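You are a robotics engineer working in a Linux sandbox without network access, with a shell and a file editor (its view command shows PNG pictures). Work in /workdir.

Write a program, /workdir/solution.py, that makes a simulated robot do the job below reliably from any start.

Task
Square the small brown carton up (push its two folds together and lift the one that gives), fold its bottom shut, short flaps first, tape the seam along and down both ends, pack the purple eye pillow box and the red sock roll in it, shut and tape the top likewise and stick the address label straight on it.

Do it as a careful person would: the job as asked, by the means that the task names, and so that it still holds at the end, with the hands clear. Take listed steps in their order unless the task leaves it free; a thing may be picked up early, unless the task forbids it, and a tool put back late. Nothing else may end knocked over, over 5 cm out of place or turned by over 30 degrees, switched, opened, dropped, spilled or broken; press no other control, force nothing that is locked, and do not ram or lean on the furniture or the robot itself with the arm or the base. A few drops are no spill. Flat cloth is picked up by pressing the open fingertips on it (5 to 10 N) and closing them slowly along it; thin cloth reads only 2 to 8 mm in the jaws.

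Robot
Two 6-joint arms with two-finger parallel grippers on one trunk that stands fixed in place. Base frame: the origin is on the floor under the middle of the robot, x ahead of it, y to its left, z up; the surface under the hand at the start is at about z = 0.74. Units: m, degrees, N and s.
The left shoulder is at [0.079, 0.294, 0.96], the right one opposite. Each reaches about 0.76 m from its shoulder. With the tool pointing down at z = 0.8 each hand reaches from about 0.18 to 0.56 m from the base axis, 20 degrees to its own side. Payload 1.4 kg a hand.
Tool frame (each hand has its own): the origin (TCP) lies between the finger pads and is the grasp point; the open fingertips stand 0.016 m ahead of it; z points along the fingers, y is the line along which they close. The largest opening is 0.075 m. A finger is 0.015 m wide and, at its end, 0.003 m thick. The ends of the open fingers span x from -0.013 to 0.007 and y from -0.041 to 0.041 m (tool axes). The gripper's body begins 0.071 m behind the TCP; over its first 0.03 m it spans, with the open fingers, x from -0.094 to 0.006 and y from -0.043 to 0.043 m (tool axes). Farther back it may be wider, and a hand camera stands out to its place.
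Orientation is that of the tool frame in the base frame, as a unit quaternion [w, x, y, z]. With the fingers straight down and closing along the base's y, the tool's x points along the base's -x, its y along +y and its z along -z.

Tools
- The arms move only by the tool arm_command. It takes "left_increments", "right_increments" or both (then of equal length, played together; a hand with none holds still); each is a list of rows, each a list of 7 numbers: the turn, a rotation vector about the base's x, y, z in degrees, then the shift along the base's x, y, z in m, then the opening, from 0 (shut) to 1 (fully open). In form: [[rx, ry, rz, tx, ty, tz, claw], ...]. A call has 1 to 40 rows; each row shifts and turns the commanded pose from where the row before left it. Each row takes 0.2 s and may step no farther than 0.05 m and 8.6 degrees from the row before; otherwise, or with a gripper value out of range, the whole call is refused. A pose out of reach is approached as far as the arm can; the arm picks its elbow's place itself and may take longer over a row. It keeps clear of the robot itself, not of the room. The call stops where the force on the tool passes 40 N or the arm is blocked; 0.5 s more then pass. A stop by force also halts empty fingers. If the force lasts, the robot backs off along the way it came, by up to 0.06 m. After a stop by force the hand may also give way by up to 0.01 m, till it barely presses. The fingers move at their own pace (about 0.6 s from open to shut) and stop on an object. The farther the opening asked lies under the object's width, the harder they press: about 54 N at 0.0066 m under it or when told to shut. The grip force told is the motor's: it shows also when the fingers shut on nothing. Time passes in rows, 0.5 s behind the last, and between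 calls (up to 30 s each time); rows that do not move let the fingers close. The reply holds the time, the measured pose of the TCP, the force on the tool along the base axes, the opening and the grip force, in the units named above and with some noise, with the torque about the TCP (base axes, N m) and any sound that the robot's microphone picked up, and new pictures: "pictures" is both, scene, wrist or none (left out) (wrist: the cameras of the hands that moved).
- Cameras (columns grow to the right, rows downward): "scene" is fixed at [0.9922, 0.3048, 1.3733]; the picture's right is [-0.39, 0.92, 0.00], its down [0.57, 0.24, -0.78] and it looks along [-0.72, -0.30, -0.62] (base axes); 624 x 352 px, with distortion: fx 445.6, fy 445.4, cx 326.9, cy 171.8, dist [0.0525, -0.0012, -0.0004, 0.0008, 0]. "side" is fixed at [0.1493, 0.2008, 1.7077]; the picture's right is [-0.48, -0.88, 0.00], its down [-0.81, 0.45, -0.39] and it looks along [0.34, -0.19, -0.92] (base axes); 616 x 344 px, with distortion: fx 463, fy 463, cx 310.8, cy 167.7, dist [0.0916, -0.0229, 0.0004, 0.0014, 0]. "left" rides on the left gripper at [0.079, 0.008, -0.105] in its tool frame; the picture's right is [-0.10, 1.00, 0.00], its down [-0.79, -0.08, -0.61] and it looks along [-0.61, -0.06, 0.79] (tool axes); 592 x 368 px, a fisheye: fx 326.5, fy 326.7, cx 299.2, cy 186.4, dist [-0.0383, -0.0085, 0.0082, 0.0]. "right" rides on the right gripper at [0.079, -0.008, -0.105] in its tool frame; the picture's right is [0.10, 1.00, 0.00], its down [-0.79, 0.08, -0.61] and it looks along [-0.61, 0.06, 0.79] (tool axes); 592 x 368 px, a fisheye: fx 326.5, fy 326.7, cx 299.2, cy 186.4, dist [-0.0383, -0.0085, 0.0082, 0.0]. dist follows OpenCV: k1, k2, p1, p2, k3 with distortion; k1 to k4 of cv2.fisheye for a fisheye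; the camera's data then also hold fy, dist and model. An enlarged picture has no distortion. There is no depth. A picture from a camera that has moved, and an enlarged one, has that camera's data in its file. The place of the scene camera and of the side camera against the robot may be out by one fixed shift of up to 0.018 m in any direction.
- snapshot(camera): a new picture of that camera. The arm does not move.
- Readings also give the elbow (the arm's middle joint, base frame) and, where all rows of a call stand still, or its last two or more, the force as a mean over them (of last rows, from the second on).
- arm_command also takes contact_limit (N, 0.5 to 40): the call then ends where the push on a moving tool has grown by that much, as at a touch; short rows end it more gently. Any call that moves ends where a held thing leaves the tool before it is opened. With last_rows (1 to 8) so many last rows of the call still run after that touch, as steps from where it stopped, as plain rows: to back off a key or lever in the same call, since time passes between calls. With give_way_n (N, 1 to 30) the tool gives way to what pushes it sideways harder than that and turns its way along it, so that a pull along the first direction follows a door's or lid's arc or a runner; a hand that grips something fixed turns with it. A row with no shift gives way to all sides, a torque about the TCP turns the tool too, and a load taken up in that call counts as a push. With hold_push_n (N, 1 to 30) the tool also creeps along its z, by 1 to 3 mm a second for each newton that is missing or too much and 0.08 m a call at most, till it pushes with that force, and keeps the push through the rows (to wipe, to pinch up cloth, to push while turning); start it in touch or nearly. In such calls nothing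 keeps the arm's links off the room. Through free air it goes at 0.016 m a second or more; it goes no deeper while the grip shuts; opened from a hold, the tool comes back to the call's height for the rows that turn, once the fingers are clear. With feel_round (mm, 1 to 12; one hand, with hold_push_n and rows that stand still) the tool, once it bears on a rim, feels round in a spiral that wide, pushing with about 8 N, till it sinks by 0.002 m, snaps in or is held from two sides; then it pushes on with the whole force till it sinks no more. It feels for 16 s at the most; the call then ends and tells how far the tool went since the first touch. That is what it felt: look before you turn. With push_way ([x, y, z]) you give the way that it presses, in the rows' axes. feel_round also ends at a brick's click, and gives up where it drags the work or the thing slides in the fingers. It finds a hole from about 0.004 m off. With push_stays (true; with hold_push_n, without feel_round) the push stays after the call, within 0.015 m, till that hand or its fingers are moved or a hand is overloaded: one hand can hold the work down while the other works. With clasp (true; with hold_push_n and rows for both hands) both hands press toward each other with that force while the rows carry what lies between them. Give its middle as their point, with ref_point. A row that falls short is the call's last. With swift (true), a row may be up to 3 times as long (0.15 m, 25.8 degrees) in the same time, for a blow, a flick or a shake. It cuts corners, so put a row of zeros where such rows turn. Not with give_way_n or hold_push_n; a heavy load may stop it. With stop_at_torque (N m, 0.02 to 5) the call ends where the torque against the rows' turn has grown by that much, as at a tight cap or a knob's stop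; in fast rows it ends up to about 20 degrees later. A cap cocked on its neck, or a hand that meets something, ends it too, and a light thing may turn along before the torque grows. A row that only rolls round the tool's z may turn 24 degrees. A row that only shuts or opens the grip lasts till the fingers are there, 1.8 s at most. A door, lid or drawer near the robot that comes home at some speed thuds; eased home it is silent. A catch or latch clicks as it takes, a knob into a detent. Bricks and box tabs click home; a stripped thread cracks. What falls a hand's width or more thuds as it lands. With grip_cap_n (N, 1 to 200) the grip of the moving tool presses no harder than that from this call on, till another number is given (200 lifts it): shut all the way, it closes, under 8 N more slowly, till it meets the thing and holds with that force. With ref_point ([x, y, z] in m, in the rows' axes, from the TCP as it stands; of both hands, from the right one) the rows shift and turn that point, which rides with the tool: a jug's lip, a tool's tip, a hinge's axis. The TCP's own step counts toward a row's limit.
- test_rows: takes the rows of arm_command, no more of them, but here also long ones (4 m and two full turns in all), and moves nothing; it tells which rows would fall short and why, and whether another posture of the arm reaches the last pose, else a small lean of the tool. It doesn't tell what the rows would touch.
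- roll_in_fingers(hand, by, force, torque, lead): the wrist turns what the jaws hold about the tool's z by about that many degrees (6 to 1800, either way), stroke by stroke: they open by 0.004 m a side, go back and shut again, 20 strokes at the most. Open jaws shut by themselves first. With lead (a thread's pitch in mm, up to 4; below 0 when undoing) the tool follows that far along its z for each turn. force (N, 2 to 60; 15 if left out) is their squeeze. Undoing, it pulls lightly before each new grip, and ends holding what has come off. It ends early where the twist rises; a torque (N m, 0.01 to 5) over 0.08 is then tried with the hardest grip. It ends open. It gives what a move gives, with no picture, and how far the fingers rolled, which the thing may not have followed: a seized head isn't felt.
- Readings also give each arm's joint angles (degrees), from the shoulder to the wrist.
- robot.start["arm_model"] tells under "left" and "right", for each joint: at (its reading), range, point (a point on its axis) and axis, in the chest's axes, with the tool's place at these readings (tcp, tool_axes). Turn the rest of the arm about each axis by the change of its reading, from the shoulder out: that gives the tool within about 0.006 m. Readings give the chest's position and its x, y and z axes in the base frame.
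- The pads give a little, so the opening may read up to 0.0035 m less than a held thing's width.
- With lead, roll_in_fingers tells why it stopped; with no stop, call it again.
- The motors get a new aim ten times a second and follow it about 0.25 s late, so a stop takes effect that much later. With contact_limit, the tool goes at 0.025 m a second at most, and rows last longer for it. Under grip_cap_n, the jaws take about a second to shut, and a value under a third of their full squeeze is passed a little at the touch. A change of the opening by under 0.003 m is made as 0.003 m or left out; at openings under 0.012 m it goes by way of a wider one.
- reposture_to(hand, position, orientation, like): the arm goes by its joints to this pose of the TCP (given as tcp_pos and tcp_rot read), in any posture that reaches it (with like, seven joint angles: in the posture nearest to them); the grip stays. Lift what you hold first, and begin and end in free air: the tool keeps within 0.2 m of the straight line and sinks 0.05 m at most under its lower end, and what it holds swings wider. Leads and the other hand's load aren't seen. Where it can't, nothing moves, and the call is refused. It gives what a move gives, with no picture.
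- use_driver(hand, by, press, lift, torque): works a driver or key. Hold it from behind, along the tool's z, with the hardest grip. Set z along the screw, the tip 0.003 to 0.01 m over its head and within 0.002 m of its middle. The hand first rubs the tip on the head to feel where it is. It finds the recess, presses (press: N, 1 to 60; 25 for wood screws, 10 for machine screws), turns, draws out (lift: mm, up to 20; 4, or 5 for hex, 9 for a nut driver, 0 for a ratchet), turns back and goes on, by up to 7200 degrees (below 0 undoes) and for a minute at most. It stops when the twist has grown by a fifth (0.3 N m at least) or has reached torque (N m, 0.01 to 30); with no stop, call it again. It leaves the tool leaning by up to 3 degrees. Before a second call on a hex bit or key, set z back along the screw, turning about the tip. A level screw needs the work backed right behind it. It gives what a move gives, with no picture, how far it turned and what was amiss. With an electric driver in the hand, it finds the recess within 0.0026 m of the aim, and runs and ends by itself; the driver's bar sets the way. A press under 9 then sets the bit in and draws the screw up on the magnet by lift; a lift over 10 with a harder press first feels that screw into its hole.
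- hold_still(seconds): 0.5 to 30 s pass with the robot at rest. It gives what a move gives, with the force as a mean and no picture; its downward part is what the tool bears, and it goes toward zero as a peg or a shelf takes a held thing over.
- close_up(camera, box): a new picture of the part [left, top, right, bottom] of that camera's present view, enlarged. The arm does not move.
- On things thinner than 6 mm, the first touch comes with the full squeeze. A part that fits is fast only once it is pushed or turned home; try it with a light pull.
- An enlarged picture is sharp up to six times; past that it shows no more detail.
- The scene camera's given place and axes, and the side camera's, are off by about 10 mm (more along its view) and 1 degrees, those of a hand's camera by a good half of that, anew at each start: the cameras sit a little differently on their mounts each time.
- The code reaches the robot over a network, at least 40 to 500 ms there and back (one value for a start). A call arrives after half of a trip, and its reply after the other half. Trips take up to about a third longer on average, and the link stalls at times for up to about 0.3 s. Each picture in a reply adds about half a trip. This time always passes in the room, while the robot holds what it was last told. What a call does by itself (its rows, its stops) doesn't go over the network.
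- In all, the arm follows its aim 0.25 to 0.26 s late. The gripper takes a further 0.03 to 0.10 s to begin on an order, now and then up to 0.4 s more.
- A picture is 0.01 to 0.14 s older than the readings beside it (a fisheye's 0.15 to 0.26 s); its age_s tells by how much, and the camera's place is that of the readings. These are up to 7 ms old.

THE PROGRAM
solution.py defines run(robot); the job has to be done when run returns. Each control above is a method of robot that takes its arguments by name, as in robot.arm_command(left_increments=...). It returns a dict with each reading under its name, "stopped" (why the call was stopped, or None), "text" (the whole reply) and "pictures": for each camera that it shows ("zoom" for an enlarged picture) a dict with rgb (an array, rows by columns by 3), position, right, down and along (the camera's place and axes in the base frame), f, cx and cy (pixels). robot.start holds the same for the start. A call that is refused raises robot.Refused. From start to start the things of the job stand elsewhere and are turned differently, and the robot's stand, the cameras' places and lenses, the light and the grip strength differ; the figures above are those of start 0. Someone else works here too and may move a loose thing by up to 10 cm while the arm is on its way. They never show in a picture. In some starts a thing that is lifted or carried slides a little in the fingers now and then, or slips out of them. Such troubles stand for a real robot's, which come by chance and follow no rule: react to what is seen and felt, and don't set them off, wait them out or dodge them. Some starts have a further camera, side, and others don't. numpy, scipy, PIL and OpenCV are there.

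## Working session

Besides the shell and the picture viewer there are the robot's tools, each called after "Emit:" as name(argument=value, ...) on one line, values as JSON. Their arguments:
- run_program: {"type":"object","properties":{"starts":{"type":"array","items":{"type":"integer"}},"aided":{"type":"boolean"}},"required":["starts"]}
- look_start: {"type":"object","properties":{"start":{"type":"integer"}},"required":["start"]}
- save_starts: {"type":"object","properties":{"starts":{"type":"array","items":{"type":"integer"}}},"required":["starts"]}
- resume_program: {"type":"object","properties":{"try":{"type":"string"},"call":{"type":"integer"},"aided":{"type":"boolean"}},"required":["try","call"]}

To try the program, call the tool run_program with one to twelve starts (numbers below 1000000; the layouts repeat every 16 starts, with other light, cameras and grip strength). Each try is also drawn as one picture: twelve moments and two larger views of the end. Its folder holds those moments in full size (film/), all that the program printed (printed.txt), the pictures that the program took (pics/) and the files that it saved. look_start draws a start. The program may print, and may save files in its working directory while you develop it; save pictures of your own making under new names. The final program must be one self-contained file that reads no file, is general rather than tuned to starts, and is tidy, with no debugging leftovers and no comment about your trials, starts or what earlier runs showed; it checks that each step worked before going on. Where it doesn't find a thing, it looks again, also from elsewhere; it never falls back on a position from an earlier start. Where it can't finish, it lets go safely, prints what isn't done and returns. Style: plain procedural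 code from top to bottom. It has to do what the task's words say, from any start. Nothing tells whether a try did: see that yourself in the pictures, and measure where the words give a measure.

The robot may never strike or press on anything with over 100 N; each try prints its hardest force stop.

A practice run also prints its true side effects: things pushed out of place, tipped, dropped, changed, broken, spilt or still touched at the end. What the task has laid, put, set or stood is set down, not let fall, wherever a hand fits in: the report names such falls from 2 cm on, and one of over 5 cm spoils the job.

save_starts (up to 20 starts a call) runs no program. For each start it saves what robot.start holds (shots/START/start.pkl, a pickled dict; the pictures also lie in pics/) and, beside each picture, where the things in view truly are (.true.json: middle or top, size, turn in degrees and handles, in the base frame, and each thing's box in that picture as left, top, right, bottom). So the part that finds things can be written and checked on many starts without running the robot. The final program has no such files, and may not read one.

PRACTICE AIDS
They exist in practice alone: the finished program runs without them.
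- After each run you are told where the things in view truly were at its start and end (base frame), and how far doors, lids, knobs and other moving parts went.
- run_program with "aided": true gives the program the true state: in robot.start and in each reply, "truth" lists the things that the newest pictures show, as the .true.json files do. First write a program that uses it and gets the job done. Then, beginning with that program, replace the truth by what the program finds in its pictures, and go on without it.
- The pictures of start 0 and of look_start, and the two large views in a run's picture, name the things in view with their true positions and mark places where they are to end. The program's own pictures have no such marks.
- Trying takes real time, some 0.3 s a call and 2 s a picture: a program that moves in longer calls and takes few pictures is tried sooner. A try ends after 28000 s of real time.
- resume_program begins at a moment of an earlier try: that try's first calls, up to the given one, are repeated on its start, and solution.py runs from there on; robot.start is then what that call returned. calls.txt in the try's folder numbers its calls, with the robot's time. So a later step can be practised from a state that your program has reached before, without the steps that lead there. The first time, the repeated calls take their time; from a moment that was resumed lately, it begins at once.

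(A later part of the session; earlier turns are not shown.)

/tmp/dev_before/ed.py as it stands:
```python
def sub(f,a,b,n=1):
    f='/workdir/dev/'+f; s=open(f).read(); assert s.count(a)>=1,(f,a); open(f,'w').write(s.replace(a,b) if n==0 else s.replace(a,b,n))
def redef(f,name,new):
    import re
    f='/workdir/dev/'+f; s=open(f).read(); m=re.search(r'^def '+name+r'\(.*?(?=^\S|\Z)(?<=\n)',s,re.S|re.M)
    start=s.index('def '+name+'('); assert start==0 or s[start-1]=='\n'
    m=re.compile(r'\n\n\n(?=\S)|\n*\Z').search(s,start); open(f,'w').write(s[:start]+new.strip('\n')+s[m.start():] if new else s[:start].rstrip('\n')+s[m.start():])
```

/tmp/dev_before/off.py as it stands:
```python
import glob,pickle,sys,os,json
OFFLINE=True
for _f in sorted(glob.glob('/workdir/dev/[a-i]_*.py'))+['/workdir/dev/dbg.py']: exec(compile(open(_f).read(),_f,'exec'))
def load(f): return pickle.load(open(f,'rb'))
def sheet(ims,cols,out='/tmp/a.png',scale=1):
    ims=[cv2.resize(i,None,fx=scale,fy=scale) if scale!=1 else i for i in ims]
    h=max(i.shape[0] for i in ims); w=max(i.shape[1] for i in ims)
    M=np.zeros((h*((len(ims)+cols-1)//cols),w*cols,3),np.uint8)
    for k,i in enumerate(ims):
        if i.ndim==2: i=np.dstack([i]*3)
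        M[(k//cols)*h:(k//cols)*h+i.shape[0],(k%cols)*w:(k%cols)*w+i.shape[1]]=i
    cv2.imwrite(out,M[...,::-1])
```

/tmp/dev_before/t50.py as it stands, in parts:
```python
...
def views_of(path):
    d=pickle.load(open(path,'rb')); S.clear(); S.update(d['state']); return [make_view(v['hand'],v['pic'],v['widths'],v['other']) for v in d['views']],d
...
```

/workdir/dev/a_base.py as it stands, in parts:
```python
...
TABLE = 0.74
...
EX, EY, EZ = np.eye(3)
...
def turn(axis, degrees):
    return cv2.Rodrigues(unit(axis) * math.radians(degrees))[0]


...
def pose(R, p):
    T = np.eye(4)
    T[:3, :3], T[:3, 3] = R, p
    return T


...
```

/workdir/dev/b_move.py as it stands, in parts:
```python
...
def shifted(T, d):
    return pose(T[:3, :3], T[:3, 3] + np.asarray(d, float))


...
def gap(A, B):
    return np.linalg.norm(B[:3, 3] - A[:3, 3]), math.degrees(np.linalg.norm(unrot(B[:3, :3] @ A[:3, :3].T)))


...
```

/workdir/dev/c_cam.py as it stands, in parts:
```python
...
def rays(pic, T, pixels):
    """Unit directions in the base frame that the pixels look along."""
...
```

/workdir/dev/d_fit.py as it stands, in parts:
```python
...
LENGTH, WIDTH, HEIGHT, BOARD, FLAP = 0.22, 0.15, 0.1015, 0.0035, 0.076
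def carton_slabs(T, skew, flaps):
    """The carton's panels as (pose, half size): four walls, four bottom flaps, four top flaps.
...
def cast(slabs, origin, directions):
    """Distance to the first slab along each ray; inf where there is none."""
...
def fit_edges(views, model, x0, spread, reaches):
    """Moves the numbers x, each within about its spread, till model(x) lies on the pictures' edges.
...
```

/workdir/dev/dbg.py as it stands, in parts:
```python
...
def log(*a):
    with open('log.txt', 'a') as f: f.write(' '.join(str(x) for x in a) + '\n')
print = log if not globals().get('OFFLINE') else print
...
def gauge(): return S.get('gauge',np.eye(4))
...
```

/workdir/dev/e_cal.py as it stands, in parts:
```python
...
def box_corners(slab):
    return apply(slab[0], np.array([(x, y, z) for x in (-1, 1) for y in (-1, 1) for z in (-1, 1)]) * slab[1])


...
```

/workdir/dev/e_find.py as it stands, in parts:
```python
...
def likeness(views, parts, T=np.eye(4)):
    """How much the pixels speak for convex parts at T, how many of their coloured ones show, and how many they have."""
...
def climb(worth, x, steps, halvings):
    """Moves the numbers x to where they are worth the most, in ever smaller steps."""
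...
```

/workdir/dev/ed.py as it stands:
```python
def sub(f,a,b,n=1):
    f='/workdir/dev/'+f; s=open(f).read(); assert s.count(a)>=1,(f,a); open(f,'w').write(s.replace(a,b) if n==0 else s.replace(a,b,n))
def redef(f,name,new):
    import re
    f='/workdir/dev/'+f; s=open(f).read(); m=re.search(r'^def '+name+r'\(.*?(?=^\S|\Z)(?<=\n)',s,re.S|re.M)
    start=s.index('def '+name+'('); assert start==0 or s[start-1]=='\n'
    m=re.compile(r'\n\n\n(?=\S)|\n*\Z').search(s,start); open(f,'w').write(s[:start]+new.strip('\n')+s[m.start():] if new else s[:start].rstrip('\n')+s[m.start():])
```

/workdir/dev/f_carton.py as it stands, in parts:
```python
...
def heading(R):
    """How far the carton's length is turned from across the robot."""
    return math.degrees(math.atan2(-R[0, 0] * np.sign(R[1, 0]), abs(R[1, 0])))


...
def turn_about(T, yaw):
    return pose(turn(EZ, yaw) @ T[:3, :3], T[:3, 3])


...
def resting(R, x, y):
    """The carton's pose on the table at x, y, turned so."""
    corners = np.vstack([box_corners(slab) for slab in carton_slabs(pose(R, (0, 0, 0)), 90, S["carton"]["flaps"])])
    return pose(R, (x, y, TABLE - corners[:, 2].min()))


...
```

```bash
cd /workdir; grep -vE "shift|^took|^heard|  spot|^(gun|box|sock) " runs/120_start129/log.txt | cut -c1-200 | head -70; cat dev/d_fit.py
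```

```text
place [  0.479  -0.082 -10.209] gauge [ 0.014 -0.002] -0.2 mat [ 0.508 -0.064]
bench 0.4 [ 0.48 -0.05 20.  ] False
== ready t 97 real 133 call 43
== clear t 173 real 85 call 95
1 see t 181 mid [ 0.478 -0.081  0.746] hd -9.8 sk 2.0 sh 0.90 [0 0 0 0] | off [-1  0  0] 0.6 sk 2 [0 0 0 0]
2 see t 204 mid [ 0.479 -0.051  0.746] hd 22.6 sk 2.0 sh 0.84 [0 0 0 0] | off [-3  1  0] 0.3 sk 2 [0 0 0 0]
104 sk 107 lift 0 lf [130 744] L [ 92 162] R [-7 -3] [[0, -2], [-2, 1]]
3 see t 258 mid [ 0.463 -0.006  0.806] hd 22.6 sk 55.8 sh 0.90 [0 0 0 0] | off [-2  0 -1] 0.3 sk 57 [0 0 0 0]
138.0 sk 135 lift 0 lf [161 743] L [ 78 161] R [-15  -8] [[0, -2], [-2, 6]]
4 see t 306 mid [0.441 0.061 0.818] hd 22.2 sk 91.5 sh 0.88 [0 0 0 0] | off [-2 -1  0] 0.6 sk 92 [0 0 0 0]
stand up 0.57 left (-30, 1, -0.035, 34) [ 0.428  -0.1     0.8668]
5 see t 336 mid [ 0.415 -0.078  0.867] hd 53.0 sk 99.9 sh 0.59 [0 0 0 0] | off [-10  14   0] 9.2 sk 82 [0 0 1 0]
== stood t 336 real 179 call 180
6 see t 339 mid [ 0.418 -0.078  0.867] hd 51.7 sk 99.6 sh 0.50 [-3  0  0 -6] | off [-7 14  0] 7.8 sk 82 [0 0 1 0]
7 see t 344 mid [ 0.423 -0.094  0.867] hd 44.6 sk 82.2 sh 0.74 [ 0 -6 -3 -3] | off [-1 -2  0] 0.7 sk 82 [0 0 1 0]
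  rated 0.88
8 see t 389 mid [ 0.422 -0.092  0.867] hd 45.2 sk 88.0 sh 0.76 [ 0 93 -3 96] | off [-2  0  0] 1.1 sk 87 [-1 95 -1 96]
  rated 1.07
9 see t 445 mid [ 0.429 -0.087  0.867] hd 43.7 sk 88.2 sh 0.76 [57 90 48 90] | off [-1  1  0] 0.4 sk 87 [53 90 50 90]
== shut1 t 445 real 127 call 254
10 see t 448 mid [ 0.43  -0.085  0.867] hd 43.7 sk 88.2 sh 0.81 [57 90 48 90] | off [1 2 0] 0.4 sk 87 [53 90 50 90]
tape 0.52 -50 [  0.813   0.964   1.036   0.52    0.04   50.     50.    300.     -0.003   0.044]
  slid gun [-0.5  0.  -2. ] 0.0219
[ 0.124 -0.056 53.    -4.     0.   ] roller [124.  -1. -55.] g 53 F [ 5. -0. -0.] C [ 1.  3. -0.] [90. 90. 90. 90.] slip [ 2. -1.  2.]
  ! 332 551.9 heard: snap
11 see t 590 mid [ 0.425 -0.086  0.867] hd 43.9 sk 90.0 sh 0.82 [90 90 90 90] | off [-3  1  0] 0.6 sk 88 [90 90 90 90]
  tape seen ['1.00/1.00', '1.00/1.00', '1.00/1.00', '1.00/1.00', '1.00/1.00', '0.96/1.00'] 0.16112453 0.4809044
== tape1 t 594 real 218 call 352
12 see t 634 mid [ 0.431 -0.032  0.867] hd 4.3 sk 90.0 sh 0.87 [90 90 90 90] | off [-1 -3  0] 1.1 sk 88 [90 90 90 90]
roll 0.42 [ 0.4559 -0.0306  0.8185]
13 see t 679 mid [ 0.451 -0.039  0.818] hd 7.4 sk 90.0 sh 0.87 [90 90 90 90] | off [-2 -3  0] 0.7 sk 88 [90 90 90 90]
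stand up 0.95 left (30, -1, 0, 26) [0.428  0.01   0.7925]
14 see t 712 mid [ 0.516 -0.02   0.818] hd -1.0 sk 90.0 sh 0.54 [90 90 90 90] | off [48 -1 26] 90.0 sk 88 [90 90 90 90]
15 see t 716 mid [ 0.524 -0.019  0.818] hd 1.7 sk 90.0 sh 0.56 [90 90 90 90] | off [56  0 26] 90.0 sk 88 [90 90 90 90]
stand up 0.97 left (30, -1, 0, 18) [0.428  0.01   0.7925]
16 see t 749 mid [ 0.582 -0.035  0.792] hd -8.9 sk 90.0 sh 0.91 [0 0 0 0] | off [-2 -2  0] 0.1 sk 88 [-1 -2  0  0]
17 see t 754 mid [ 0.633 -0.044  0.818] hd -8.3 sk 90.0 sh 0.55 [90 90 90 90] | off [ 49 -11  26] 90.0 sk 88 [90 90 90 90]
lay ready (np.float64(0.948194482127638), (np.float64(0.443), -0.02, 15))
18 see t 807 mid [ 0.39  -0.038  0.818] hd 32.7 sk 90.0 sh 0.26 [90 90 90 90] | off [35 26 26] 90.4 sk 88 [90 90 90 90]
19 see t 812 mid [ 0.4   -0.048  0.818] hd 21.4 sk 90.0 sh 0.44 [90 90 90 90] | off [46 15 26] 90.1 sk 88 [90 90 90 90]
20 see t 819 mid [ 0.4   -0.048  0.818] hd 21.4 sk 90.0 sh 0.25 [90 90 90 90] | off [46 15 26] 90.1 sk 88 [90 90 90 90]
21 see t 826 mid [ 0.395 -0.044  0.818] hd 24.9 sk 90.0 sh 0.57 [90 90 90 90] | off [41 19 26] 90.0 sk 88 [90 90 90 90]
22 see t 862 mid [ 0.454 -0.031  0.818] hd 12.5 sk 90.0 sh 0.58 [90 90 90 90] | off [46  7 26] 90.1 sk 87 [90 90 90 90]
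stand up 0.95 left (30, -1, 0, 26) [0.428  0.01   0.7925]
23 see t 893 mid [ 0.504 -0.017  0.792] hd 16.9 sk 90.0 sh 0.76 [0 0 0 0] | off [-1 -2  0] 0.1 sk 87 [-1  2  1  1]
24 see t 897 mid [ 0.506 -0.017  0.792] hd 17.6 sk 90.0 sh 0.86 [0 0 0 0] | off [ 1 -2  0] 0.7 sk 87 [-1  2  1  1]
== turned t 897 real 320 call 503
25 see t 900 mid [ 0.507 -0.019  0.792] hd 17.0 sk 90.0 sh 0.81 [0 0 0 0] | off [ 1 -4  0] 0.1 sk 87 [-1  2  1  1]
  realign left False [0.06  9.781]
26 see t 940 mid [ 0.318 -0.02   0.792] hd -7.2 sk 90.0 sh 0.56 [0 0 0 0] | off [-5  2  0] 0.4 sk 88 [-1 88 11 -1]
27 see t 946 mid [ 0.32  -0.026  0.792] hd -6.4 sk 90.0 sh 0.59 [0 0 0 0] | off [-3 -4  0] 0.8 sk 88 [-1 88 11 -1]
28 see t 984 mid [0.431 0.012 0.792] hd 42.3 sk 90.0 sh 0.60 [0 0 0 0] | off [-1  1  0] 1.1 sk 88 [-1 88 11 -1]
  slid box [0. 0. 0.] 0.0513
  inside box 1266
== box t 1031 real 155 call 583
29 see t 1036 mid [0.432 0.011 0.792] hd 41.6 sk 90.0 sh 0.43 [0 0 0 0] | off [ 1 -1  0] 0.5 sk 88 [-1 90 11 -1]
30 see t 1041 mid [0.429 0.014 0.792] hd 41.7 sk 90.0 sh 0.76 [0 0 0 0] | off [-3  2  0] 0.6 sk 88 [-1 90 11 -1]
  slid sock [0. 0. 0.] 0.0517
  inside sock 864
== sock t 1092 real 66 call 621
31 see t 1096 mid [0.433 0.011 0.792] hd 41.5 sk 90.0 sh 0.62 [ 0  9 12 12] | off [ 1 -1  0] 0.5 sk 88 [-1 90 11 -1]
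  rated 1.16
32 see t 1145 mid [0.356 0.09  0.792] hd 34.8 sk 90.0 sh 0.80 [ 0 72 12  0] | off [-6  4  0] 0.6 sk 88 [-1 78 11  1]
33 see t 1150 mid [0.359 0.085 0.792] hd 36.4 sk 90.0 sh 0.69 [ 0 63 12  3] | off [-3 -1  0] 2.1 sk 88 [-1 78 11  1]
RETRY t 1150 call 660 the short flaps do not stay down ['shut_end']
== trouble1 660
34 see t 1168 mid [0.36  0.087 0.792] hd 34.9 sk 90.0 sh 0.75 [ 0 72 12  0] | off [-2  2  0] 0.7 sk 88 [-1 78 11  1]
35 see t 1206 mid [0.424 0.016 0.792] hd 39.3 sk 90.0 sh 0.68 [ 0 72 12  0] | off [-4  3  0] 0.7 sk 88 [-1 78 11  1]
  rated 1.16
36 see t 1254 mid [0.359 0.091 0.792] hd 32.1 sk 90.0 sh 0.70 [ 0 57 12  3] | off [-4  1  0] 0.1 sk 88 [-1 64 11  1]


# ---------------------------------------------------------------- shapes, and fitting them to pictures

LENGTH, WIDTH, HEIGHT, BOARD, FLAP = 0.22, 0.15, 0.1015, 0.0035, 0.076


def carton_slabs(T, skew, flaps):
    """The carton's panels as (pose, half size): four walls, four bottom flaps, four top flaps.

    Its frame has x along the length, y from the front wall to the back wall and z from bottom to top.
    Walls and flaps go front, left, back, right; a flap is open at 0 degrees and shut at 90.
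    """
    lean = vec(-math.cos(math.radians(skew)), math.sin(math.radians(skew)), 0) * WIDTH
    a, b = vec(-LENGTH / 2, -WIDTH / 2, 0), vec(LENGTH / 2, -WIDTH / 2, 0)
    corners = [a, b, b + lean, a + lean]
    walls, ends = [], [[], []]
    for k in range(4):
        p, q = corners[k], corners[(k + 1) % 4]
        along, size = unit(q - p), np.linalg.norm(q - p)
        inward = vec(-along[1], along[0], 0)
        middle = (p + q) / 2 - inward * BOARD / 2
        high = HEIGHT / 2 - BOARD * (k % 2)
        walls.append((T @ pose(np.column_stack([along, inward, EZ]), middle), vec(size / 2, BOARD / 2, high)))
        for end, up in enumerate((-EZ, EZ)):
            angle = math.radians(flaps[4 * end + k])
            out = up * math.cos(angle) + inward * math.sin(angle)
            R = np.column_stack([along, np.cross(out, along), out])
            ends[end].append((T @ pose(R, middle + up * high + out * FLAP / 2),
                              vec(size / 2 - (0.005 if k % 2 else 0.001), BOARD / 2, FLAP / 2)))
    return walls + ends[0] + ends[1]


def cast(slabs, origin, directions):
    """Distance to the first slab along each ray; inf where there is none."""
    depth = np.full(len(directions), np.inf)
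    for T, half in slabs:
        o, d = (origin - T[:3, 3]) @ T[:3, :3], directions @ T[:3, :3]
        d = np.where(np.abs(d) < 1e-9, 1e-9, d)
        near, far = ((-np.sign(d) * half - o) / d).max(1), ((np.sign(d) * half - o) / d).min(1)
        hit = (near < far) & (near > 0) & (near < depth)
        depth[hit] = near[hit]
    return depth


def slab_edges(half, spacing):
    """Points along a slab's edges in its own frame, with the edges' directions."""
    points, ways = [], []
    for k in range(3):
        n = int(2 * half[k] / spacing)
        if n < 2:
            continue
        for s in (-1, 1):
            for t in (-1, 1):
                p = np.zeros((n, 3))
                p[:, k] = (np.arange(n) + 0.5) / n * 2 - 1
                p[:, (k + 1) % 3], p[:, (k + 2) % 3] = s, t
                points.append(p * half)
                ways.append(np.tile(np.eye(3)[k], (n, 1)))
    return np.vstack(points), np.vstack(ways)


def block(xs, ys, zs):
    return list(itertools.product(xs, ys, zs))


def gripper_parts(width):
    """Corner points of the convex parts of a hand, in its tool frame."""
    parts = []
    for s in (-1, 1):
        y = s * width / 2
        middle = block((-0.056, 0.008), (y, y + s * 0.026), (-0.055,))
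        parts.append(block((-0.009, 0.007), (y, y + s * 0.003), (0.016,)) + middle)
        parts.append(middle + block((-0.094, 0.008), (y, y + s * 0.028), (-0.065, -0.075)))
    side = max(0.045, width / 2 + 0.028)
    parts.append(block((-0.094, 0.008), (-side, side), (-0.068, -0.1)))
    parts.append(block((-0.085, -0.012), (-0.032, 0.032), (-0.1, -0.2)))
    parts.append(block((-0.012, 0.102), (-0.014, 0.014), (-0.106, -0.136)))
    return [np.array(p) for p in parts]


def hull_mask(pic, C, parts):
    """The pixels that convex parts, given by their corners in the base frame, cover."""
    mask = np.zeros(pic["rgb"].shape[:2], np.uint8)
    t = np.linspace(0, 1, 5)[:, None, None, None]
    for p in parts:
        p = (p[:, None] * t + p[None] * (1 - t)).reshape(-1, 3)
        p = p[(p - C[:3, 3]) @ C[:3, 2] > 0.012]
        if len(p) > 2:
            cv2.fillConvexPoly(mask, cv2.convexHull(np.clip(project(pic, C, p), -5000, 5000).astype(np.int32)), 1)
    return mask


def grow(mask, n):
    return cv2.dilate(mask.astype(np.uint8), cv2.getStructuringElement(cv2.MORPH_ELLIPSE, (2 * n + 1, 2 * n + 1))) > 0


def tint(rgb):
    """Logarithms of red over green and of blue over green, which shade hardly changes."""
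    v = np.log(np.asarray(rgb, np.float32) + 6)
    return np.stack([v[..., 0] - v[..., 1], v[..., 2] - v[..., 1]], -1)


def sample(image, pixels):
    pixels = np.asarray(pixels, np.float32)
    flat = pixels.reshape(-1, 2)
    flat = np.vstack([flat, np.zeros((-len(flat) % 512, 2), np.float32)]).reshape(-1, 512, 2)
    out = cv2.remap(image, flat[..., 0], flat[..., 1], cv2.INTER_LINEAR, borderMode=cv2.BORDER_REPLICATE)
    return out.reshape(-1, *image.shape[2:])[:pixels.size // 2].reshape(pixels.shape[:-1] + image.shape[2:])


def find_edges(view, C, slabs, reach):
    """Pairs points on the outline of the slabs with the edges that the picture shows near them."""
    pic, eye = view["pic"], C[:3, 3]
    parts = [slab_edges(half, 0.01) for _, half in slabs]
    index = np.concatenate([np.full(len(p), k) for k, (p, _) in enumerate(parts)])
    local = np.vstack([p for p, _ in parts])
    world = np.vstack([apply(T, p) for (T, _), (p, _) in zip(slabs, parts)])
    way = np.vstack([w @ T[:3, :3].T for (T, _), (_, w) in zip(slabs, parts)])
    at = project(pic, C, world)
    along = project(pic, C, world + 0.001 * way) - at
    along /= np.linalg.norm(along, axis=1, keepdims=True) + 1e-9
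    normal = along[:, ::-1] * (1, -1)
    far = np.linalg.norm(world - eye, axis=1)
    rows, columns = pic["rgb"].shape[:2]
    keep = ((world - eye) @ C[:3, 2] > 0.02) & (at > 3).all(1) & (at < (columns - 4, rows - 4)).all(1)
    keep[keep] = cast(slabs, eye, (world - eye)[keep] / far[keep, None]) > far[keep] - 0.001
    index, local, at, along, normal = (v[keep] for v in (index, local, at, along, normal))
    if not len(at):
        return None
    behind, before = (np.isinf(cast(slabs, eye, rays(pic, C, at + s * 0.7 * normal))) for s in (-1, 1))
    normal[behind] *= -1
    keep = (behind != before) & np.isinf(cast(slabs, eye, rays(pic, C, at + 4 * normal)))
    index, local, at, along, normal = (v[keep] for v in (index, local, at, along, normal))
    if not len(at):
        return None
    steps = np.arange(-reach - 3, reach + 4)
    grid = (at[:, None, None] + normal[:, None, None] * steps[None, :, None, None]
            + along[:, None, None] * np.arange(-2, 3)[None, None, :, None])
    colour, like, hidden = (sample(view[k], grid).mean(2) for k in ("tone", "like", "hidden"))
    hidden = np.maximum(hidden, ((grid < 0) | (grid > (columns - 1, rows - 1))).any((2, 3)))
    change = np.linalg.norm(colour[:, 2:] - colour[:, :-2], axis=2)
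    strong = change[:, 2:-2]
    peak = (strong >= change[:, 1:-3]) & (strong >= change[:, 3:-1])
    inside, outside = like[:, :-6], like[:, 6:]
    worth = np.clip(inside - outside, 0.03, 1) * inside
    seen = (hidden[:, :-6] < 0.1) & (hidden[:, 6:] < 0.1) & (hidden[:, 3:-3] < 0.1)
    score = np.minimum(strong / 0.12, 1) * worth * peak * seen * np.exp(-0.5 * (steps[3:-3] / reach) ** 2)
    best, n = score.argmax(1), np.arange(len(at))
    a, b, c = (change[n, best + k] for k in (1, 2, 3))
    offset = steps[3:-3][best] + np.clip(0.5 * (a - c) / np.minimum(a - 2 * b + c, -1e-6), -0.5, 0.5)
    weight = score[n, best]
    return dict(index=index, local=local, normal=normal, found=at + normal * offset[:, None], offset=offset,
                weight=np.where(weight > 0.08, np.sqrt(weight), 0), open=seen[:, reach])


def edge_misses(view, C, slabs, edges):
    T = np.array([T for T, _ in slabs])[edges["index"]]
    world = np.einsum("nij,nj->ni", T[:, :3, :3], edges["local"]) + T[:, :3, 3]
    return ((project(view["pic"], C, world) - edges["found"]) * edges["normal"]).sum(1)


def fit_edges(views, model, x0, spread, reaches):
    """Moves the numbers x, each within about its spread, till model(x) lies on the pictures' edges.

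    model(x) gives the slabs and each view's camera pose. Returns x and the share of edges that agree.
    """
    x, spread = np.array(x0, float), np.array(spread, float)
    for reach in reaches:
        slabs, cameras = model(x)
        found = [find_edges(v, C, slabs, reach) for v, C in zip(views, cameras)]
        if all(e is None for e in found):
            return x, 0.0
        weight, shown = (np.concatenate([e[k] for e in found if e]) for k in ("weight", "open"))

        def misses(x):
            slabs, cameras = model(x)
            return np.concatenate([edge_misses(v, C, slabs, e) for v, C, e in zip(views, cameras, found) if e])
        r = misses(x)
        J = np.column_stack([(misses(x + 0.01 * d) - r) / 0.01 for d in np.diag(spread)])
        u, step = (x - x0) / spread, np.zeros(len(x))
        for scale in np.geomspace(reach, max(0.8, reach / 5), 8):
            w = weight ** 2 / (1 + ((r + J @ step) / scale) ** 2) ** 2 / max(1.5, reach / 4) ** 2
            step = -np.linalg.solve((J.T * w) @ J + np.eye(len(x)), (J.T * w) @ r + u)
        x += step * spread
    agree = (np.abs(misses(x)) < 2) & (weight > 0)
    return x, (agree & shown).sum() / max(20, shown.sum())
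```

```bash
cd /workdir; cat py.sh; cat dev/t60.py; cat dev/t80.py; sed -n 1,140p dev/e_cal.py
```

```text
#!/bin/bash
# py.sh script : run with dev/ on the path
rm -f /tmp/m.png; cd /workdir/dev; PYTHONPATH=/workdir/dev:$PYTHONPATH python3 "$@"
from t50 import *
def state(p): S.clear(); S.update(pickle.load(open('/workdir/runs/'+p+'.pkl','rb')))
def put_carton(x,y,hd):
    T=S["carton"]["T"]; note_carton(T); note_carton(on_table(x,y,hd)@inv(footing())@T)
if __name__=='__main__':
    for p in ('093_start52/ready','093_start48/ready','093_start55/ready'):
        state(p); print(p,S['mat'],{k:(T[:2,3].round(3),round(yaw_of(T))) for k,T in S['items'].items()},S['things']['clutter'][0][0][0,3]-0.15,S['places'])
from t60 import *
import sys
ims=[]
for k in sys.argv[2:]:
    d=pickle.load(open(f'/workdir/runs/{sys.argv[1]}/v_{k}.pkl','rb')); ims.append(np.hstack([v['pic']['rgb'] for v in d['views']]))
Image.fromarray(np.vstack(ims)).save('/tmp/m.png')


# ---------------------------------------------------------------- pictures, and what the arms truly do

USUAL = np.r_[0, 0.8, 0, 0, 0, 0, 0, -1, np.zeros(10)]
SPREAD = np.r_[1.5, 1.5, 1.5, 3.5, 2, 2, 0.5, 0.4, 0.5, 10, 6, 6, 0.5, 0.5, 0.5, 5, 5, 15]
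FINGERTIPS = np.array([(0.0054, -0.0397, 0.0142), (0.0054, 0.0397, 0.0142)])


def mount(hand, errors):
    """The hand camera's pose in the tool frame."""
    s = SIGN[hand]
    u, _, v = np.linalg.svd([[-0.0975 * s, -0.7868, -0.6094], [0.9952, -0.0773 * s, -0.0593 * s], [0, -0.6122, 0.7907]])
    return pose(u @ v, (0.079, 0.0078 * s, -0.105)) @ pose(rot(np.radians(errors[12:15])), errors[15:] / 1000)


def box_corners(slab):
    return apply(slab[0], np.array([(x, y, z) for x in (-1, 1) for y in (-1, 1) for z in (-1, 1)]) * slab[1])


def make_view(hand, pic, widths, other):
    """A hand camera's picture with its true pose, how much each pixel looks like card, and what the arms hide."""
    rgb = pic["rgb"]
    q = joints_for(hand, camera_pose(pic) @ inv(mount(hand, np.zeros(18))))[0]
    T = true_links(hand, q)[-1]
    C = T @ mount(hand, S["errors"][hand])
    smooth = cv2.GaussianBlur(rgb, (0, 0), 1)
    view = dict(widths=widths, other=other, hand=hand, pic=pic, q=q, T=T, C=C, tint=tint(smooth), tone=np.log(rgb.astype(np.float32) + 25))
    parts = [apply(T, p) for p in gripper_parts(widths[hand])[:5]]
    parts += [apply(other[6], p) for p in gripper_parts(widths[OTHER[hand]])]
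    parts += [box_corners((other[3] @ pose(np.eye(3), (0.04, 0, 0.02)), vec(0.075, 0.04, 0.06))),
              box_corners((other[2] @ pose(np.eye(3), (0.12, 0, 0.05)), vec(0.16, 0.04, 0.045)))]
    view["arms"] = hull_mask(pic, C, parts)
    view["hidden"] = grow(view["arms"], 20).astype(np.float32)
    if hand in S["brown"]:
        rate_card(view)
    return view


def rate_card(view):
    off = (view["tint"] - S["brown"][view["hand"]]) / (0.085, 0.13)
    view["like"] = np.exp(-0.5 * (off ** 2).sum(2)).astype(np.float32)
    grey = (view["like"] < 0.1) & (off[..., 0] > -5.5) & (off[..., 0] < 0) & (view["pic"]["rgb"].max(2) < 125)
    slack = 8 if S["errors"][view["hand"]][15:].any() else 22
    view["hidden"] = grow(grow(view["arms"], slack) & grey | (cv2.erode(view["arms"], np.ones((2 * slack, 2 * slack))) > 0), 3).astype(np.float32)


def look(hand):
    pic = S["robot"].snapshot(camera=hand)["pictures"][hand]
    other = true_links(OTHER[hand], read_joints(S["reply"], OTHER[hand]))
    return make_view(hand, pic, {h: S["reply"][h + "_grip_width"] for h in SIGN}, other)


def watch(hand, target, far, steep=55, turned=0):
    """Takes a picture of the target from about this far, this steeply, and this far round from the arm's own side."""
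    toward = math.degrees(math.atan2(target[1] - 0.3 * SIGN[hand], target[0] - 0.06))
    claw, S["claw"][hand] = S["claw"][hand], 1.0
    options = []
    for d, rise, swing, roll in itertools.product((0, -0.04, 0.04, 0.08), (0, -10, 10, -20, -30), (0, -20, 20, -40, 40), (0, -25, 25)):
        ahead = turn(EZ, toward + turned + swing) @ EX
        z = turn(np.cross(EZ, ahead), steep + rise) @ ahead
        C = pose(turn(z, roll) @ aim(z, np.cross(EZ, ahead)) @ turn(EX, -13), np.asarray(target) - (far + d) * z)
        options.append((abs(d) * 4 + abs(rise) / 60 + abs(swing) / 100 + abs(roll) / 150, C @ inv(mount(hand, S["errors"][hand]))))
    best = (-1, None)
    for cost, T in sorted(options, key=lambda o: o[0]):
        q, margin = joints(hand, T)
        if min(1, (margin - 4) / 10) - cost > best[0]:
            rating = min(1, (margin - 4) / 10, (clearance(hand, q) - 0.015) / 0.025)
            best = max(best, (rating - cost if rating > 0 else -1, T), key=lambda b: b[0])
    S["claw"][hand] = claw
    if best[1] is None:
        raise Trouble(f"the {hand} hand finds no place to look from")
    travel(hand, best[1], 1.0)
    S["looking"].add(hand)
    return look(hand)


def level_map(view, image, z):
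    """The picture laid on a level plane, on a grid that starts at (0.1, -0.8); and where it shows anything."""
    x, y = np.meshgrid(np.arange(0.1, 0.9, CELL), np.arange(-0.8, 0.8, CELL), indexing="ij")
    points = np.stack([x, y, np.full_like(x, z)], -1)
    at = project(view["pic"], view["C"], points)
    shown = (at > 1).all(2) & (at < np.array(image.shape[1::-1]) - 2).all(2) & (sample(view["hidden"], at) < 0.5)
    return sample(image.astype(np.float32), at), shown


def best_rectangle(score, size, yaws, rim=0.03):
    """Middle and turn of the rectangle that has the most score within and the least round it."""
    n = int((math.hypot(*size) / 2 + rim) / CELL) + 1
    x, y = np.meshgrid(*[np.arange(-n, n + 1) * CELL] * 2, indexing="ij")
    best = (-np.inf,)
    for yaw in yaws:
        c, s = math.cos(math.radians(yaw)), math.sin(math.radians(yaw))
        out = np.maximum(np.abs(c * x + s * y) - size[0] / 2, np.abs(c * y - s * x) - size[1] / 2)
        kernel = ((out < 0) * 2.0 - (out < rim)) / (out < 0).sum()
        total = cv2.filter2D(score.astype(np.float32), -1, kernel.astype(np.float32), borderType=cv2.BORDER_CONSTANT)
        i, j = np.unravel_index(total.argmax(), total.shape)
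        best = max(best, (total[i, j], 0.1 + i * CELL, -0.8 + j * CELL, yaw))
    return best


def flat_pose(x, y, yaw):
    """The frame of the flat carton whose outline has its middle at x, y."""
    R = turn(EZ, yaw) @ np.column_stack([EY, EZ, EX])
    return pose(R, vec(x, y, TABLE + BOARD + WIDTH / 2) + R[:, 0] * WIDTH / 2)


def green_of(view):
    t = view["tint"]
    return (t[..., 0] < S["brown"].get(view["hand"], (0.3,))[0] - 0.55) & (t[..., 1] < 0.05) & (view["pic"]["rgb"][..., 1] > 35)


def find_flat_carton(views):
    """Learns the card's colour from what lies on the green mat, and finds the flat carton roughly."""
    total, count = 0, 0
    for view in views:
        green, shown = level_map(view, green_of(view), TABLE)
        green = cv2.morphologyEx(((green > 0.5) & shown).astype(np.uint8), cv2.MORPH_OPEN, np.ones((2, 2)))
        green[:25], green[160:], green[:, :110], green[:, 300:] = 0, 0, 0, 0
        if green.sum() < 300:
            continue
        within = cv2.fillConvexPoly(np.zeros_like(green), cv2.convexHull(cv2.findNonZero(green)), 1) > 0
        colour = level_map(view, view["tint"], TABLE)[0][within & shown & ~grow(green, 3)]
        S["brown"][view["hand"]] = np.median(colour[colour[:, 0] - colour[:, 1] > np.median(colour[:, 0] - colour[:, 1]) - 0.05], 0)
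        rate_card(view)
        like, shown = level_map(view, view["like"] * (view["like"] > 0.4), TABLE + 0.01)
        total = total + np.where(grow(within, 16), like - 0.3, -0.1) * shown
        count = count + shown
    if len(S["brown"]) < 2:
        return None
    found = best_rectangle(total / np.maximum(count, 1), (HEIGHT + 2 * FLAP, LENGTH + WIDTH), range(-45, 46, 3))
    return found[1:] if found[0] > 0.25 else None


def find_mat(views):
    """The middle of the green mat that the work is done on."""
    total, count = 0, 0
    for view in views:
        green, shown = level_map(view, green_of(view), TABLE)
        shown &= level_map(view, view["like"], TABLE)[0] < 0.3
```

```bash
cd /workdir; cat dev/t50.py | head -40; ./py.sh t80.py 120_start129 c13 c14 c05; ls runs/11[56]_*/v_c*.pkl runs/120_*/v_c*.pkl | wc -l; df -h /workdir | tail -1
```

```text
import sys; sys.path.insert(0,'/workdir/dev')
from off import *
def views_of(path):
    d=pickle.load(open(path,'rb')); S.clear(); S.update(d['state']); return [make_view(v['hand'],v['pic'],v['widths'],v['other']) for v in d['views']],d
def overlay(v,parts,T):
    im=v['pic']['rgb'].copy(); hid=v['hidden']>0; im[hid]=im[hid]//4*3+np.uint8([0,0,50])
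    for c,p in parts: cv2.polylines(im,[cv2.convexHull(project(v['pic'],v['C'],apply(T,p)).astype(np.int32))],True,(0,255,0),1)
    return im
if __name__=='__main__':
    ims=[]
    for f in ('079_start34/v_hgun','078_start34/v_hgun'):
        (v,),d=views_of(f'/workdir/runs/{f}.pkl'); ims.append(overlay(v,SHAPES['gun'],S['items']['gun']))
    Image.fromarray(np.hstack(ims)).save('/tmp/a.png')
786
/dev/vda        252G  8.5G   73G  11% /
```

View /tmp/m.png

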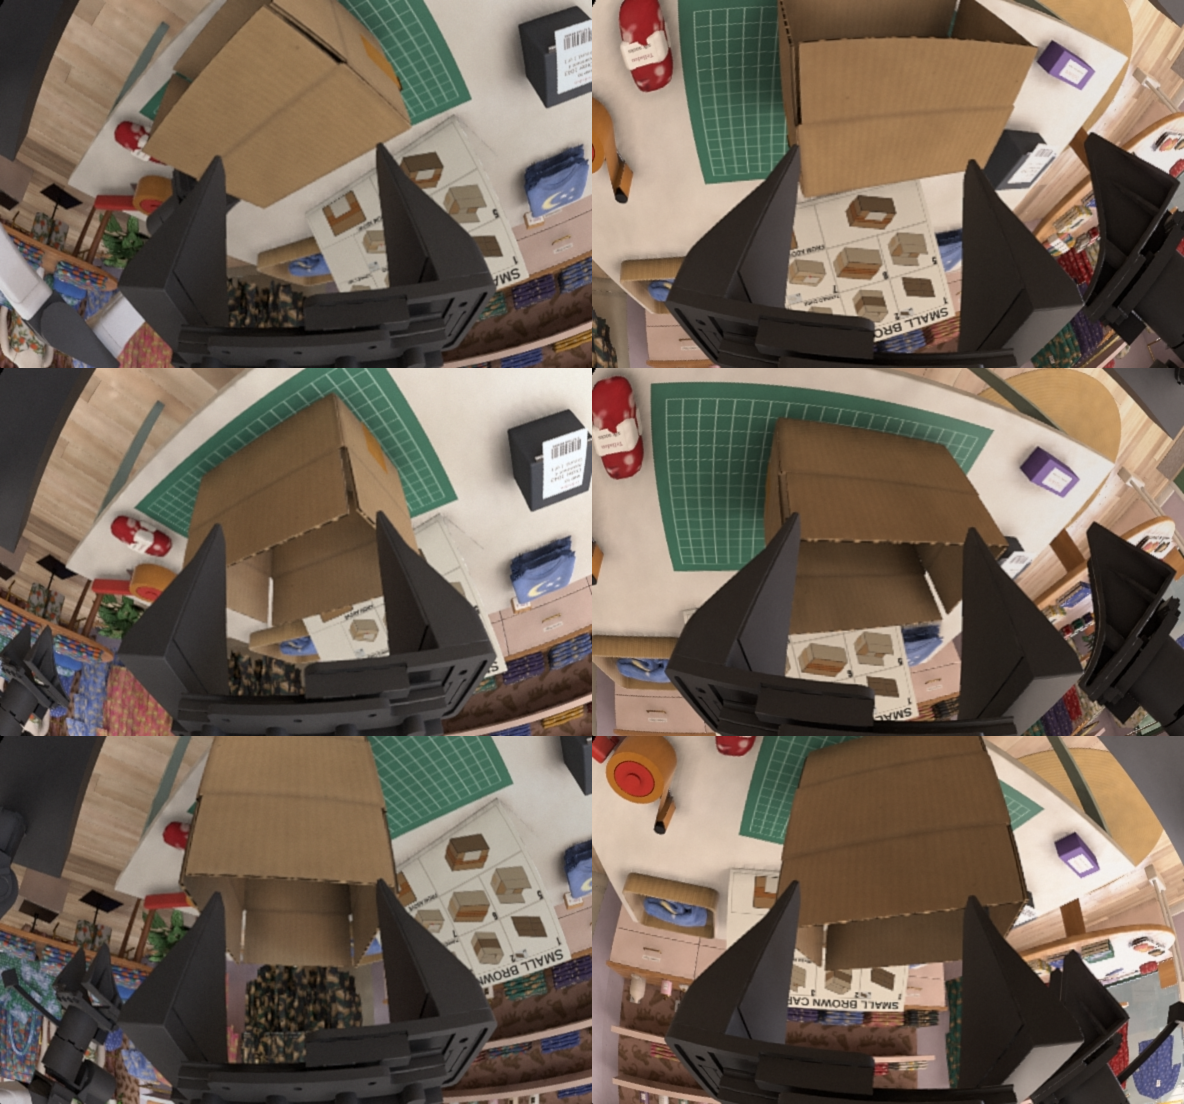

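```bash
cd /workdir; cat > /tmp/a1.py <<'E'
import re,glob,numpy as np
rows=[]
for f in sorted(glob.glob('/workdir/runs/11[56]_*/log.txt')+glob.glob('/workdir/runs/120_*/log.txt')):
    for l in open(f):
        m=re.match(r'(\d+) see t (\d+) mid \[(.*?)\] hd (\S+) sk (\S+) sh (\S+) \[(.*?)\] \| off \[(.*?)\] (\S+) sk (\S+) \[(.*?)\]',l)
        if m:
            off=np.array(m[8].split(),float); fl=np.array(m[7].split(),float); tf=np.array(m[11].split(),float)
            rows.append((f.split('/')[-2],int(m[1]),float(m[3].split()[2]),float(m[6]),np.hypot(*off[:2]),float(m[9]),float(m[5])-float(m[10]),fl,tf))
print(len(rows))
for r in rows:
    if (r[4]>7 or r[5]>3.5 or abs(r[6])>5.5) and r[3]>0.5 and 'start129' not in r[0]: print(r[0],r[1],'z',r[2],'sh',r[3],'off %.0f ang %.1f dsk %.1f'%r[4:7],r[7].astype(int),r[8].astype(int))
sh=np.array([r[3] for r in rows]); print(np.percentile(sh,[1,5,10,25,50,75]))
E
python3 /tmp/a1.py
```

```text
786
115_start102 5 z 0.867 sh 0.54 off 4 ang 0.7 dsk -7.7 [0 0 0 0] [0 0 0 0]
115_start102 6 z 0.867 sh 0.57 off 10 ang 1.2 dsk -5.7 [-3 -3  0  9] [0 0 0 0]
115_start102 11 z 0.867 sh 0.54 off 8 ang 0.9 dsk 2.0 [90 90 90 90] [90 93 90 91]
115_start102 15 z 0.867 sh 0.59 off 9 ang 0.3 dsk -7.1 [51 90 54 90] [90 93 90 91]
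115_start102 16 z 0.867 sh 0.58 off 6 ang 0.1 dsk -5.6 [84 90 75 90] [90 93 90 91]
115_start108 1 z 0.746 sh 0.54 off 7 ang 0.2 dsk 0.0 [0 0 0 0] [0 0 0 0]
115_start108 10 z 0.867 sh 0.58 off 9 ang 0.6 dsk 7.0 [ 9  0 -3  3] [0 0 0 0]
115_start108 13 z 0.867 sh 0.64 off 10 ang 0.6 dsk 7.2 [ 9 -3 -3  6] [0 0 0 0]
115_start109 1 z 0.746 sh 0.59 off 9 ang 0.2 dsk 0.0 [0 0 0 0] [0 0 0 0]
115_start109 10 z 0.867 sh 0.63 off 8 ang 0.8 dsk 2.0 [90 90 90 90] [90 91 90 91]
116_start105 10 z 0.867 sh 0.67 off 7 ang 1.0 dsk 0.7 [54 90 48 90] [53 91 50 90]
116_start106 8 z 0.867 sh 0.8 off 9 ang 0.2 dsk -5.6 [54 90 48 90] [53 92 49 90]
116_start106 11 z 0.867 sh 0.6 off 8 ang 5.4 dsk 2.0 [90 90 90 90] [90 92 90 90]
116_start108 8 z 0.867 sh 0.71 off 10 ang 0.4 dsk -8.2 [54 90 60 90] [53 91 49 89]
116_start108 10 z 0.867 sh 0.72 off 9 ang 0.1 dsk -6.8 [54 90 51 90] [53 91 49 89]
116_start108 12 z 0.867 sh 0.71 off 4 ang 3.6 dsk 2.0 [90 90 90 90] [90 91 90 90]
116_start118 5 z 0.867 sh 0.53 off 10 ang 3.8 dsk 5.5 [0 0 0 0] [0 0 1 0]
120_start120 6 z 0.867 sh 0.62 off 13 ang 0.8 dsk -11.9 [-3 -6 -3 12] [0 0 0 0]
120_start120 13 z 0.867 sh 0.67 off 6 ang 0.3 dsk -6.4 [93 90 78 90] [90 95 90 90]
120_start120 15 z 0.867 sh 0.6 off 7 ang 3.7 dsk 2.0 [90 90 90 90] [90 95 90 90]
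120_start122 5 z 0.867 sh 0.6 off 11 ang 6.7 dsk 12.0 [0 0 0 0] [1 1 1 0]
120_start122 6 z 0.867 sh 0.51 off 12 ang 7.2 dsk 12.5 [ 3  3  0 -6] [1 1 1 0]
120_start125 4 z 0.867 sh 0.65 off 11 ang 7.0 dsk 12.8 [0 0 0 0] [0 0 1 0]
[0.44   0.54   0.58   0.6425 0.72   0.8075]
```

```bash
cd /workdir; cat > dev/t90.py <<'E'
from t60 import *
import glob,time
def mid_of(T,sk,fl): return np.mean([b[0][:3,3] for b in carton_slabs(T,sk,fl)[:4]],0)
def cases():
    out=[]
    for f in sorted(glob.glob('/workdir/runs/11[56]_*/v_c*.pkl')+glob.glob('/workdir/runs/120_*/v_c*.pkl')):
        d=pickle.load(open(f,'rb')); t=d['true']
        if t and t['T'][2,2]<-0.9 and t['flaps'][[0,2]].max()<80: out.append(f)
    return out
if __name__=='__main__':
    part=int(sys.argv[1]); res=[]
    fs=cases()
    for n,f in enumerate(fs):
        if n%2!=part: continue
        views,d=views_of(f); t=d['true']; E=gauge()@t['T']; rng=np.random.default_rng(n)
        m=mid_of(E,t['skew'],t['flaps']); G=resting(turn(EZ,heading(E)+rng.normal()*2)@turn_about(E,-heading(E))[:3,:3].round(),*(m[:2]+rng.normal(size=2)*0.008))
        flaps=np.where(t['flaps']>80,90,np.where(t['flaps']<8,0,t['flaps'])).astype(float)
        G=pose(G[:3,:3],(G[0,3],G[1,3],TABLE+FLAP+HEIGHT/2))
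        def placed(T,x):
            centre=T[:3,3]*(1,1,0); return pose(turn(EZ,x[2]),centre+(x[0],x[1],0))@shifted(T,-centre),x[3],flaps
        def panels(T,x): return [("card",box_corners(s)) for s in carton_slabs(*placed(T,x))]
        t0=time.time(); c=climb(lambda x: likeness(views,panels(G,x))[0],(0,0,0,90),(0.02,0.02,6,12),3)[1]; t1=time.time()
        c2=np.r_[climb(lambda x: likeness(views,panels(G,np.r_[x,85]))[0],(0,0,0),(0.02,0.02,6),3)[1],85]
        row=[]
        for x in (c,c2,np.array([0,0,0,85.])):
            for reaches in ((10,6,4),(6,4,3)):
                x,share=fit_edges(views,lambda x:(carton_slabs(*placed(G,x)),[v['C'] for v in views]),x,(0.01,0.01,4,6),reaches)
            P=placed(G,x); L=likeness(views,panels(G,x))
            row.append((share,L[0],L[1],np.linalg.norm((mid_of(*P)-m)[:2])*1000,gap(P[0],E)[1],x[3]-t['skew']))
        res.append((f,row,t1-t0,time.time()-t1))
    pickle.dump(res,open(f'/tmp/b{part}.pkl','wb'))
E
cat > /tmp/a2.py <<'E'
import pickle,numpy as np
res=pickle.load(open('/tmp/b0.pkl','rb'))+pickle.load(open('/tmp/b1.pkl','rb')); A=np.array([r[1] for r in res]); print(A.shape,np.mean([r[2:] for r in res],0))
def st(n,B): print(n,'bad',((B[:,3]>7)|(B[:,4]>3.5)|(abs(B[:,5])>5.5)).sum(),'worse',((B[:,3]>10)|(B[:,4]>5)|(abs(B[:,5])>9)).sum(),'mean',np.abs(B[:,3:]).mean(0).round(2),'share',np.percentile(B[:,0],[2,10,50]).round(2))
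for k in range(A.shape[1]): st(k,A[:,k])
n=np.arange(len(A)); st('best',A[n,A[:,:,0].argmax(1)]); st('best01',A[n,A[:,:2,0].argmax(1)]); st('best12',A[n,1+A[:,1:3,0].argmax(1)])
B=A[n,A[:,:,0].argmax(1)]
for r,b in zip(res,B):
    if b[3]>7 or b[4]>3.5 or abs(b[5])>5.5: print(r[0][14:],b.round(2))
E
export OMP_NUM_THREADS=1; (./py.sh t90.py 0 & ./py.sh t90.py 1; wait); python3 /tmp/a2.py
```

```text
(172, 3, 6) [0.1133696  0.39026534]
0 bad 8 worse 3 mean [2.57 0.66 1.46] share [0.44 0.58 0.76]
1 bad 13 worse 6 mean [2.79 0.63 1.59] share [0.44 0.58 0.76]
2 bad 23 worse 10 mean [3.39 0.67 1.83] share [0.37 0.51 0.74]
best bad 9 worse 2 mean [2.54 0.56 1.44] share [0.48 0.6  0.77]
best01 bad 8 worse 2 mean [2.49 0.56 1.37] share [0.45 0.58 0.77]
best12 bad 10 worse 4 mean [2.63 0.61 1.43] share [0.45 0.59 0.77]
115_start102/v_c05.pkl [ 4.4000000e-01  1.0132604e+05  1.0770100e+05  5.2500000e+00
  4.6100000e+00 -2.9100000e+00]
115_start103/v_c06.pkl [6.700000e-01 8.689073e+04 9.306900e+04 7.490000e+00 4.800000e-01
 5.530000e+00]
115_start103/v_c08.pkl [ 6.500000e-01  7.889033e+04  8.529100e+04  7.240000e+00  1.300000e-01
 -2.560000e+00]
115_start108/v_c09.pkl [4.600000e-01 7.058398e+04 9.013400e+04 1.764000e+01 1.150000e+00
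 1.691000e+01]
115_start108/v_c13.pkl [5.000000e-01 7.161012e+04 8.260400e+04 7.900000e+00 4.200000e-01
 7.910000e+00]
115_start108/v_c10.pkl [4.500000e-01 7.137578e+04 8.345200e+04 7.340000e+00 4.000000e-01
 1.014000e+01]
116_start106/v_c08.pkl [ 8.400000e-01  6.802159e+04  7.350300e+04  9.130000e+00  2.400000e-01
 -6.130000e+00]
120_start120/v_c06.pkl [ 7.400000e-01  9.135641e+04  9.430000e+04  6.380000e+00  7.000000e-01
 -6.660000e+00]
120_start120/v_c10.pkl [ 7.500000e-01  6.611069e+04  7.157700e+04  6.360000e+00  2.300000e-01
 -5.820000e+00]
```

```bash
cd /workdir; grep -n "find_edges\|fit_edges" dev/[a-i]_*.py | cut -c1-170; cp dev/d_fit.py /tmp/d_fit_old.py; cat > /tmp/e1.py <<'E'
from ed import *
sub('d_fit.py','''    behind, before = (np.isinf(cast(slabs, eye, rays(pic, C, at + s * 0.7 * normal))) for s in (-1, 1))
    normal[behind] *= -1
    keep = (behind != before) & np.isinf(cast(slabs, eye, rays(pic, C, at + 4 * normal)))
    index, local, at, along, normal = (v[keep] for v in (index, local, at, along, normal))
''','''    behind, before = (np.minimum(cast(slabs, eye, rays(pic, C, at + s * 0.7 * normal)), 9) for s in (-1, 1))
    normal[behind > before] *= -1
    beyond = np.minimum(cast(slabs, eye, rays(pic, C, at + 4 * normal)), 9)
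    keep = np.minimum(np.maximum(behind, before), beyond) > np.minimum(behind, before) + DEPTH
    index, local, at, along, normal, beyond = (v[keep] for v in (index, local, at, along, normal, beyond))
''')
sub('d_fit.py','''    worth = np.clip(inside - outside, 0.03, 1) * inside
''','''    worth = np.where(beyond[:, None] < 9, INNER * np.maximum(inside, outside), np.clip(inside - outside, 0.03, 1) * inside)
''')
sub('d_fit.py','LENGTH, WIDTH, HEIGHT, BOARD, FLAP =','import os; DEPTH, INNER = float(os.environ.get("DEPTH", 0.03)), float(os.environ.get("INNER", 0.5))\nLENGTH, WIDTH, HEIGHT, BOARD, FLAP =')
E
./py.sh /tmp/e1.py; export OMP_NUM_THREADS=1; for I in 0.3 0.8; do export INNER=$I; (./py.sh t90.py 0 & ./py.sh t90.py 1; wait); python3 /tmp/a2.py | grep -v "^  "; done
```

```text
dev/d_fit.py:112:def find_edges(view, C, slabs, reach):
dev/d_fit.py:163:def fit_edges(views, model, x0, spread, reaches):
dev/d_fit.py:171:        found = [find_edges(v, C, slabs, reach) for v, C in zip(views, cameras)]
dev/e_cal.py:164:    x, share = fit_edges([view], lambda x: (slabs, [camera(x)]), np.zeros(6), [0.06] * 3 + [0.015] * 3, reaches)
dev/e_cal.py:166:    edges = find_edges(view, C, slabs, 3)
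dev/e_find.py:219:        x, share = fit_edges(views, lambda x: (carton_slabs(*placed(guesses[best], x)), [v["C"] for v in views]), x, (0.01, 0.01, 4, 6), reaches)
(172, 3, 6) [0.1124149  0.39828186]
0 bad 11 worse 6 mean [2.77 0.71 1.47] share [0.45 0.59 0.75]
1 bad 9 worse 5 mean [2.54 0.62 1.43] share [0.47 0.62 0.75]
2 bad 19 worse 12 mean [3.27 0.79 1.72] share [0.41 0.51 0.73]
best bad 9 worse 3 mean [2.59 0.57 1.33] share [0.51 0.63 0.76]
best01 bad 8 worse 3 mean [2.55 0.56 1.26] share [0.51 0.62 0.75]
best12 bad 7 worse 4 mean [2.58 0.57 1.42] share [0.48 0.63 0.75]
115_start101/v_c08.pkl [ 6.50000e-01  6.81918e+04  7.46860e+04  9.01000e+00  1.51000e+00
 -7.80000e-01]
115_start102/v_c05.pkl [ 5.0000000e-01  1.0147549e+05  1.0730400e+05  3.3200000e+00
115_start108/v_c09.pkl [5.300000e-01 7.315423e+04 8.916600e+04 8.320000e+00 1.060000e+00
 3.730000e+00]
115_start108/v_c13.pkl [5.100000e-01 7.162243e+04 8.262700e+04 7.770000e+00 4.200000e-01
 7.810000e+00]
115_start108/v_c08.pkl [4.800000e-01 9.197984e+04 1.029910e+05 1.675000e+01 1.090000e+00
 1.393000e+01]
115_start108/v_c10.pkl [4.700000e-01 7.135096e+04 8.345900e+04 7.430000e+00 4.600000e-01
 1.028000e+01]
115_start108/v_c12.pkl [4.600000e-01 7.577822e+04 8.986600e+04 1.089000e+01 5.000000e-02
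 7.840000e+00]
116_start106/v_c08.pkl [ 8.500000e-01  6.806483e+04  7.361000e+04  8.350000e+00  2.500000e-01
 -5.530000e+00]
116_start108/v_c06.pkl [6.600000e-01 8.420995e+04 8.984000e+04 7.310000e+00 3.130000e+00
 2.230000e+00]
(172, 3, 6) [0.11049322 0.39440455]
0 bad 11 worse 6 mean [2.87 0.71 1.47] share [0.48 0.62 0.76]
1 bad 12 worse 6 mean [2.74 0.72 1.37] share [0.48 0.61 0.76]
2 bad 28 worse 18 mean [3.78 0.8  1.87] share [0.4  0.52 0.74]
best bad 5 worse 3 mean [2.59 0.56 1.35] share [0.52 0.64 0.77]
best01 bad 7 worse 3 mean [2.6  0.63 1.26] share [0.49 0.63 0.77]
best12 bad 8 worse 5 mean [2.71 0.6  1.39] share [0.49 0.63 0.77]
115_start108/v_c09.pkl [4.700000e-01 7.008105e+04 8.995800e+04 1.978000e+01 1.080000e+00
 1.899000e+01]
115_start108/v_c13.pkl [5.500000e-01 7.178351e+04 8.252300e+04 7.140000e+00 3.800000e-01
 7.230000e+00]
115_start108/v_c08.pkl [4.900000e-01 9.193189e+04 1.030170e+05 1.683000e+01 1.130000e+00
 1.408000e+01]
115_start108/v_c10.pkl [5.000000e-01 7.138715e+04 8.343800e+04 7.290000e+00 4.300000e-01
 1.010000e+01]
115_start108/v_c12.pkl [4.900000e-01 7.642695e+04 8.988000e+04 8.910000e+00 8.200000e-01
 6.720000e+00]
```

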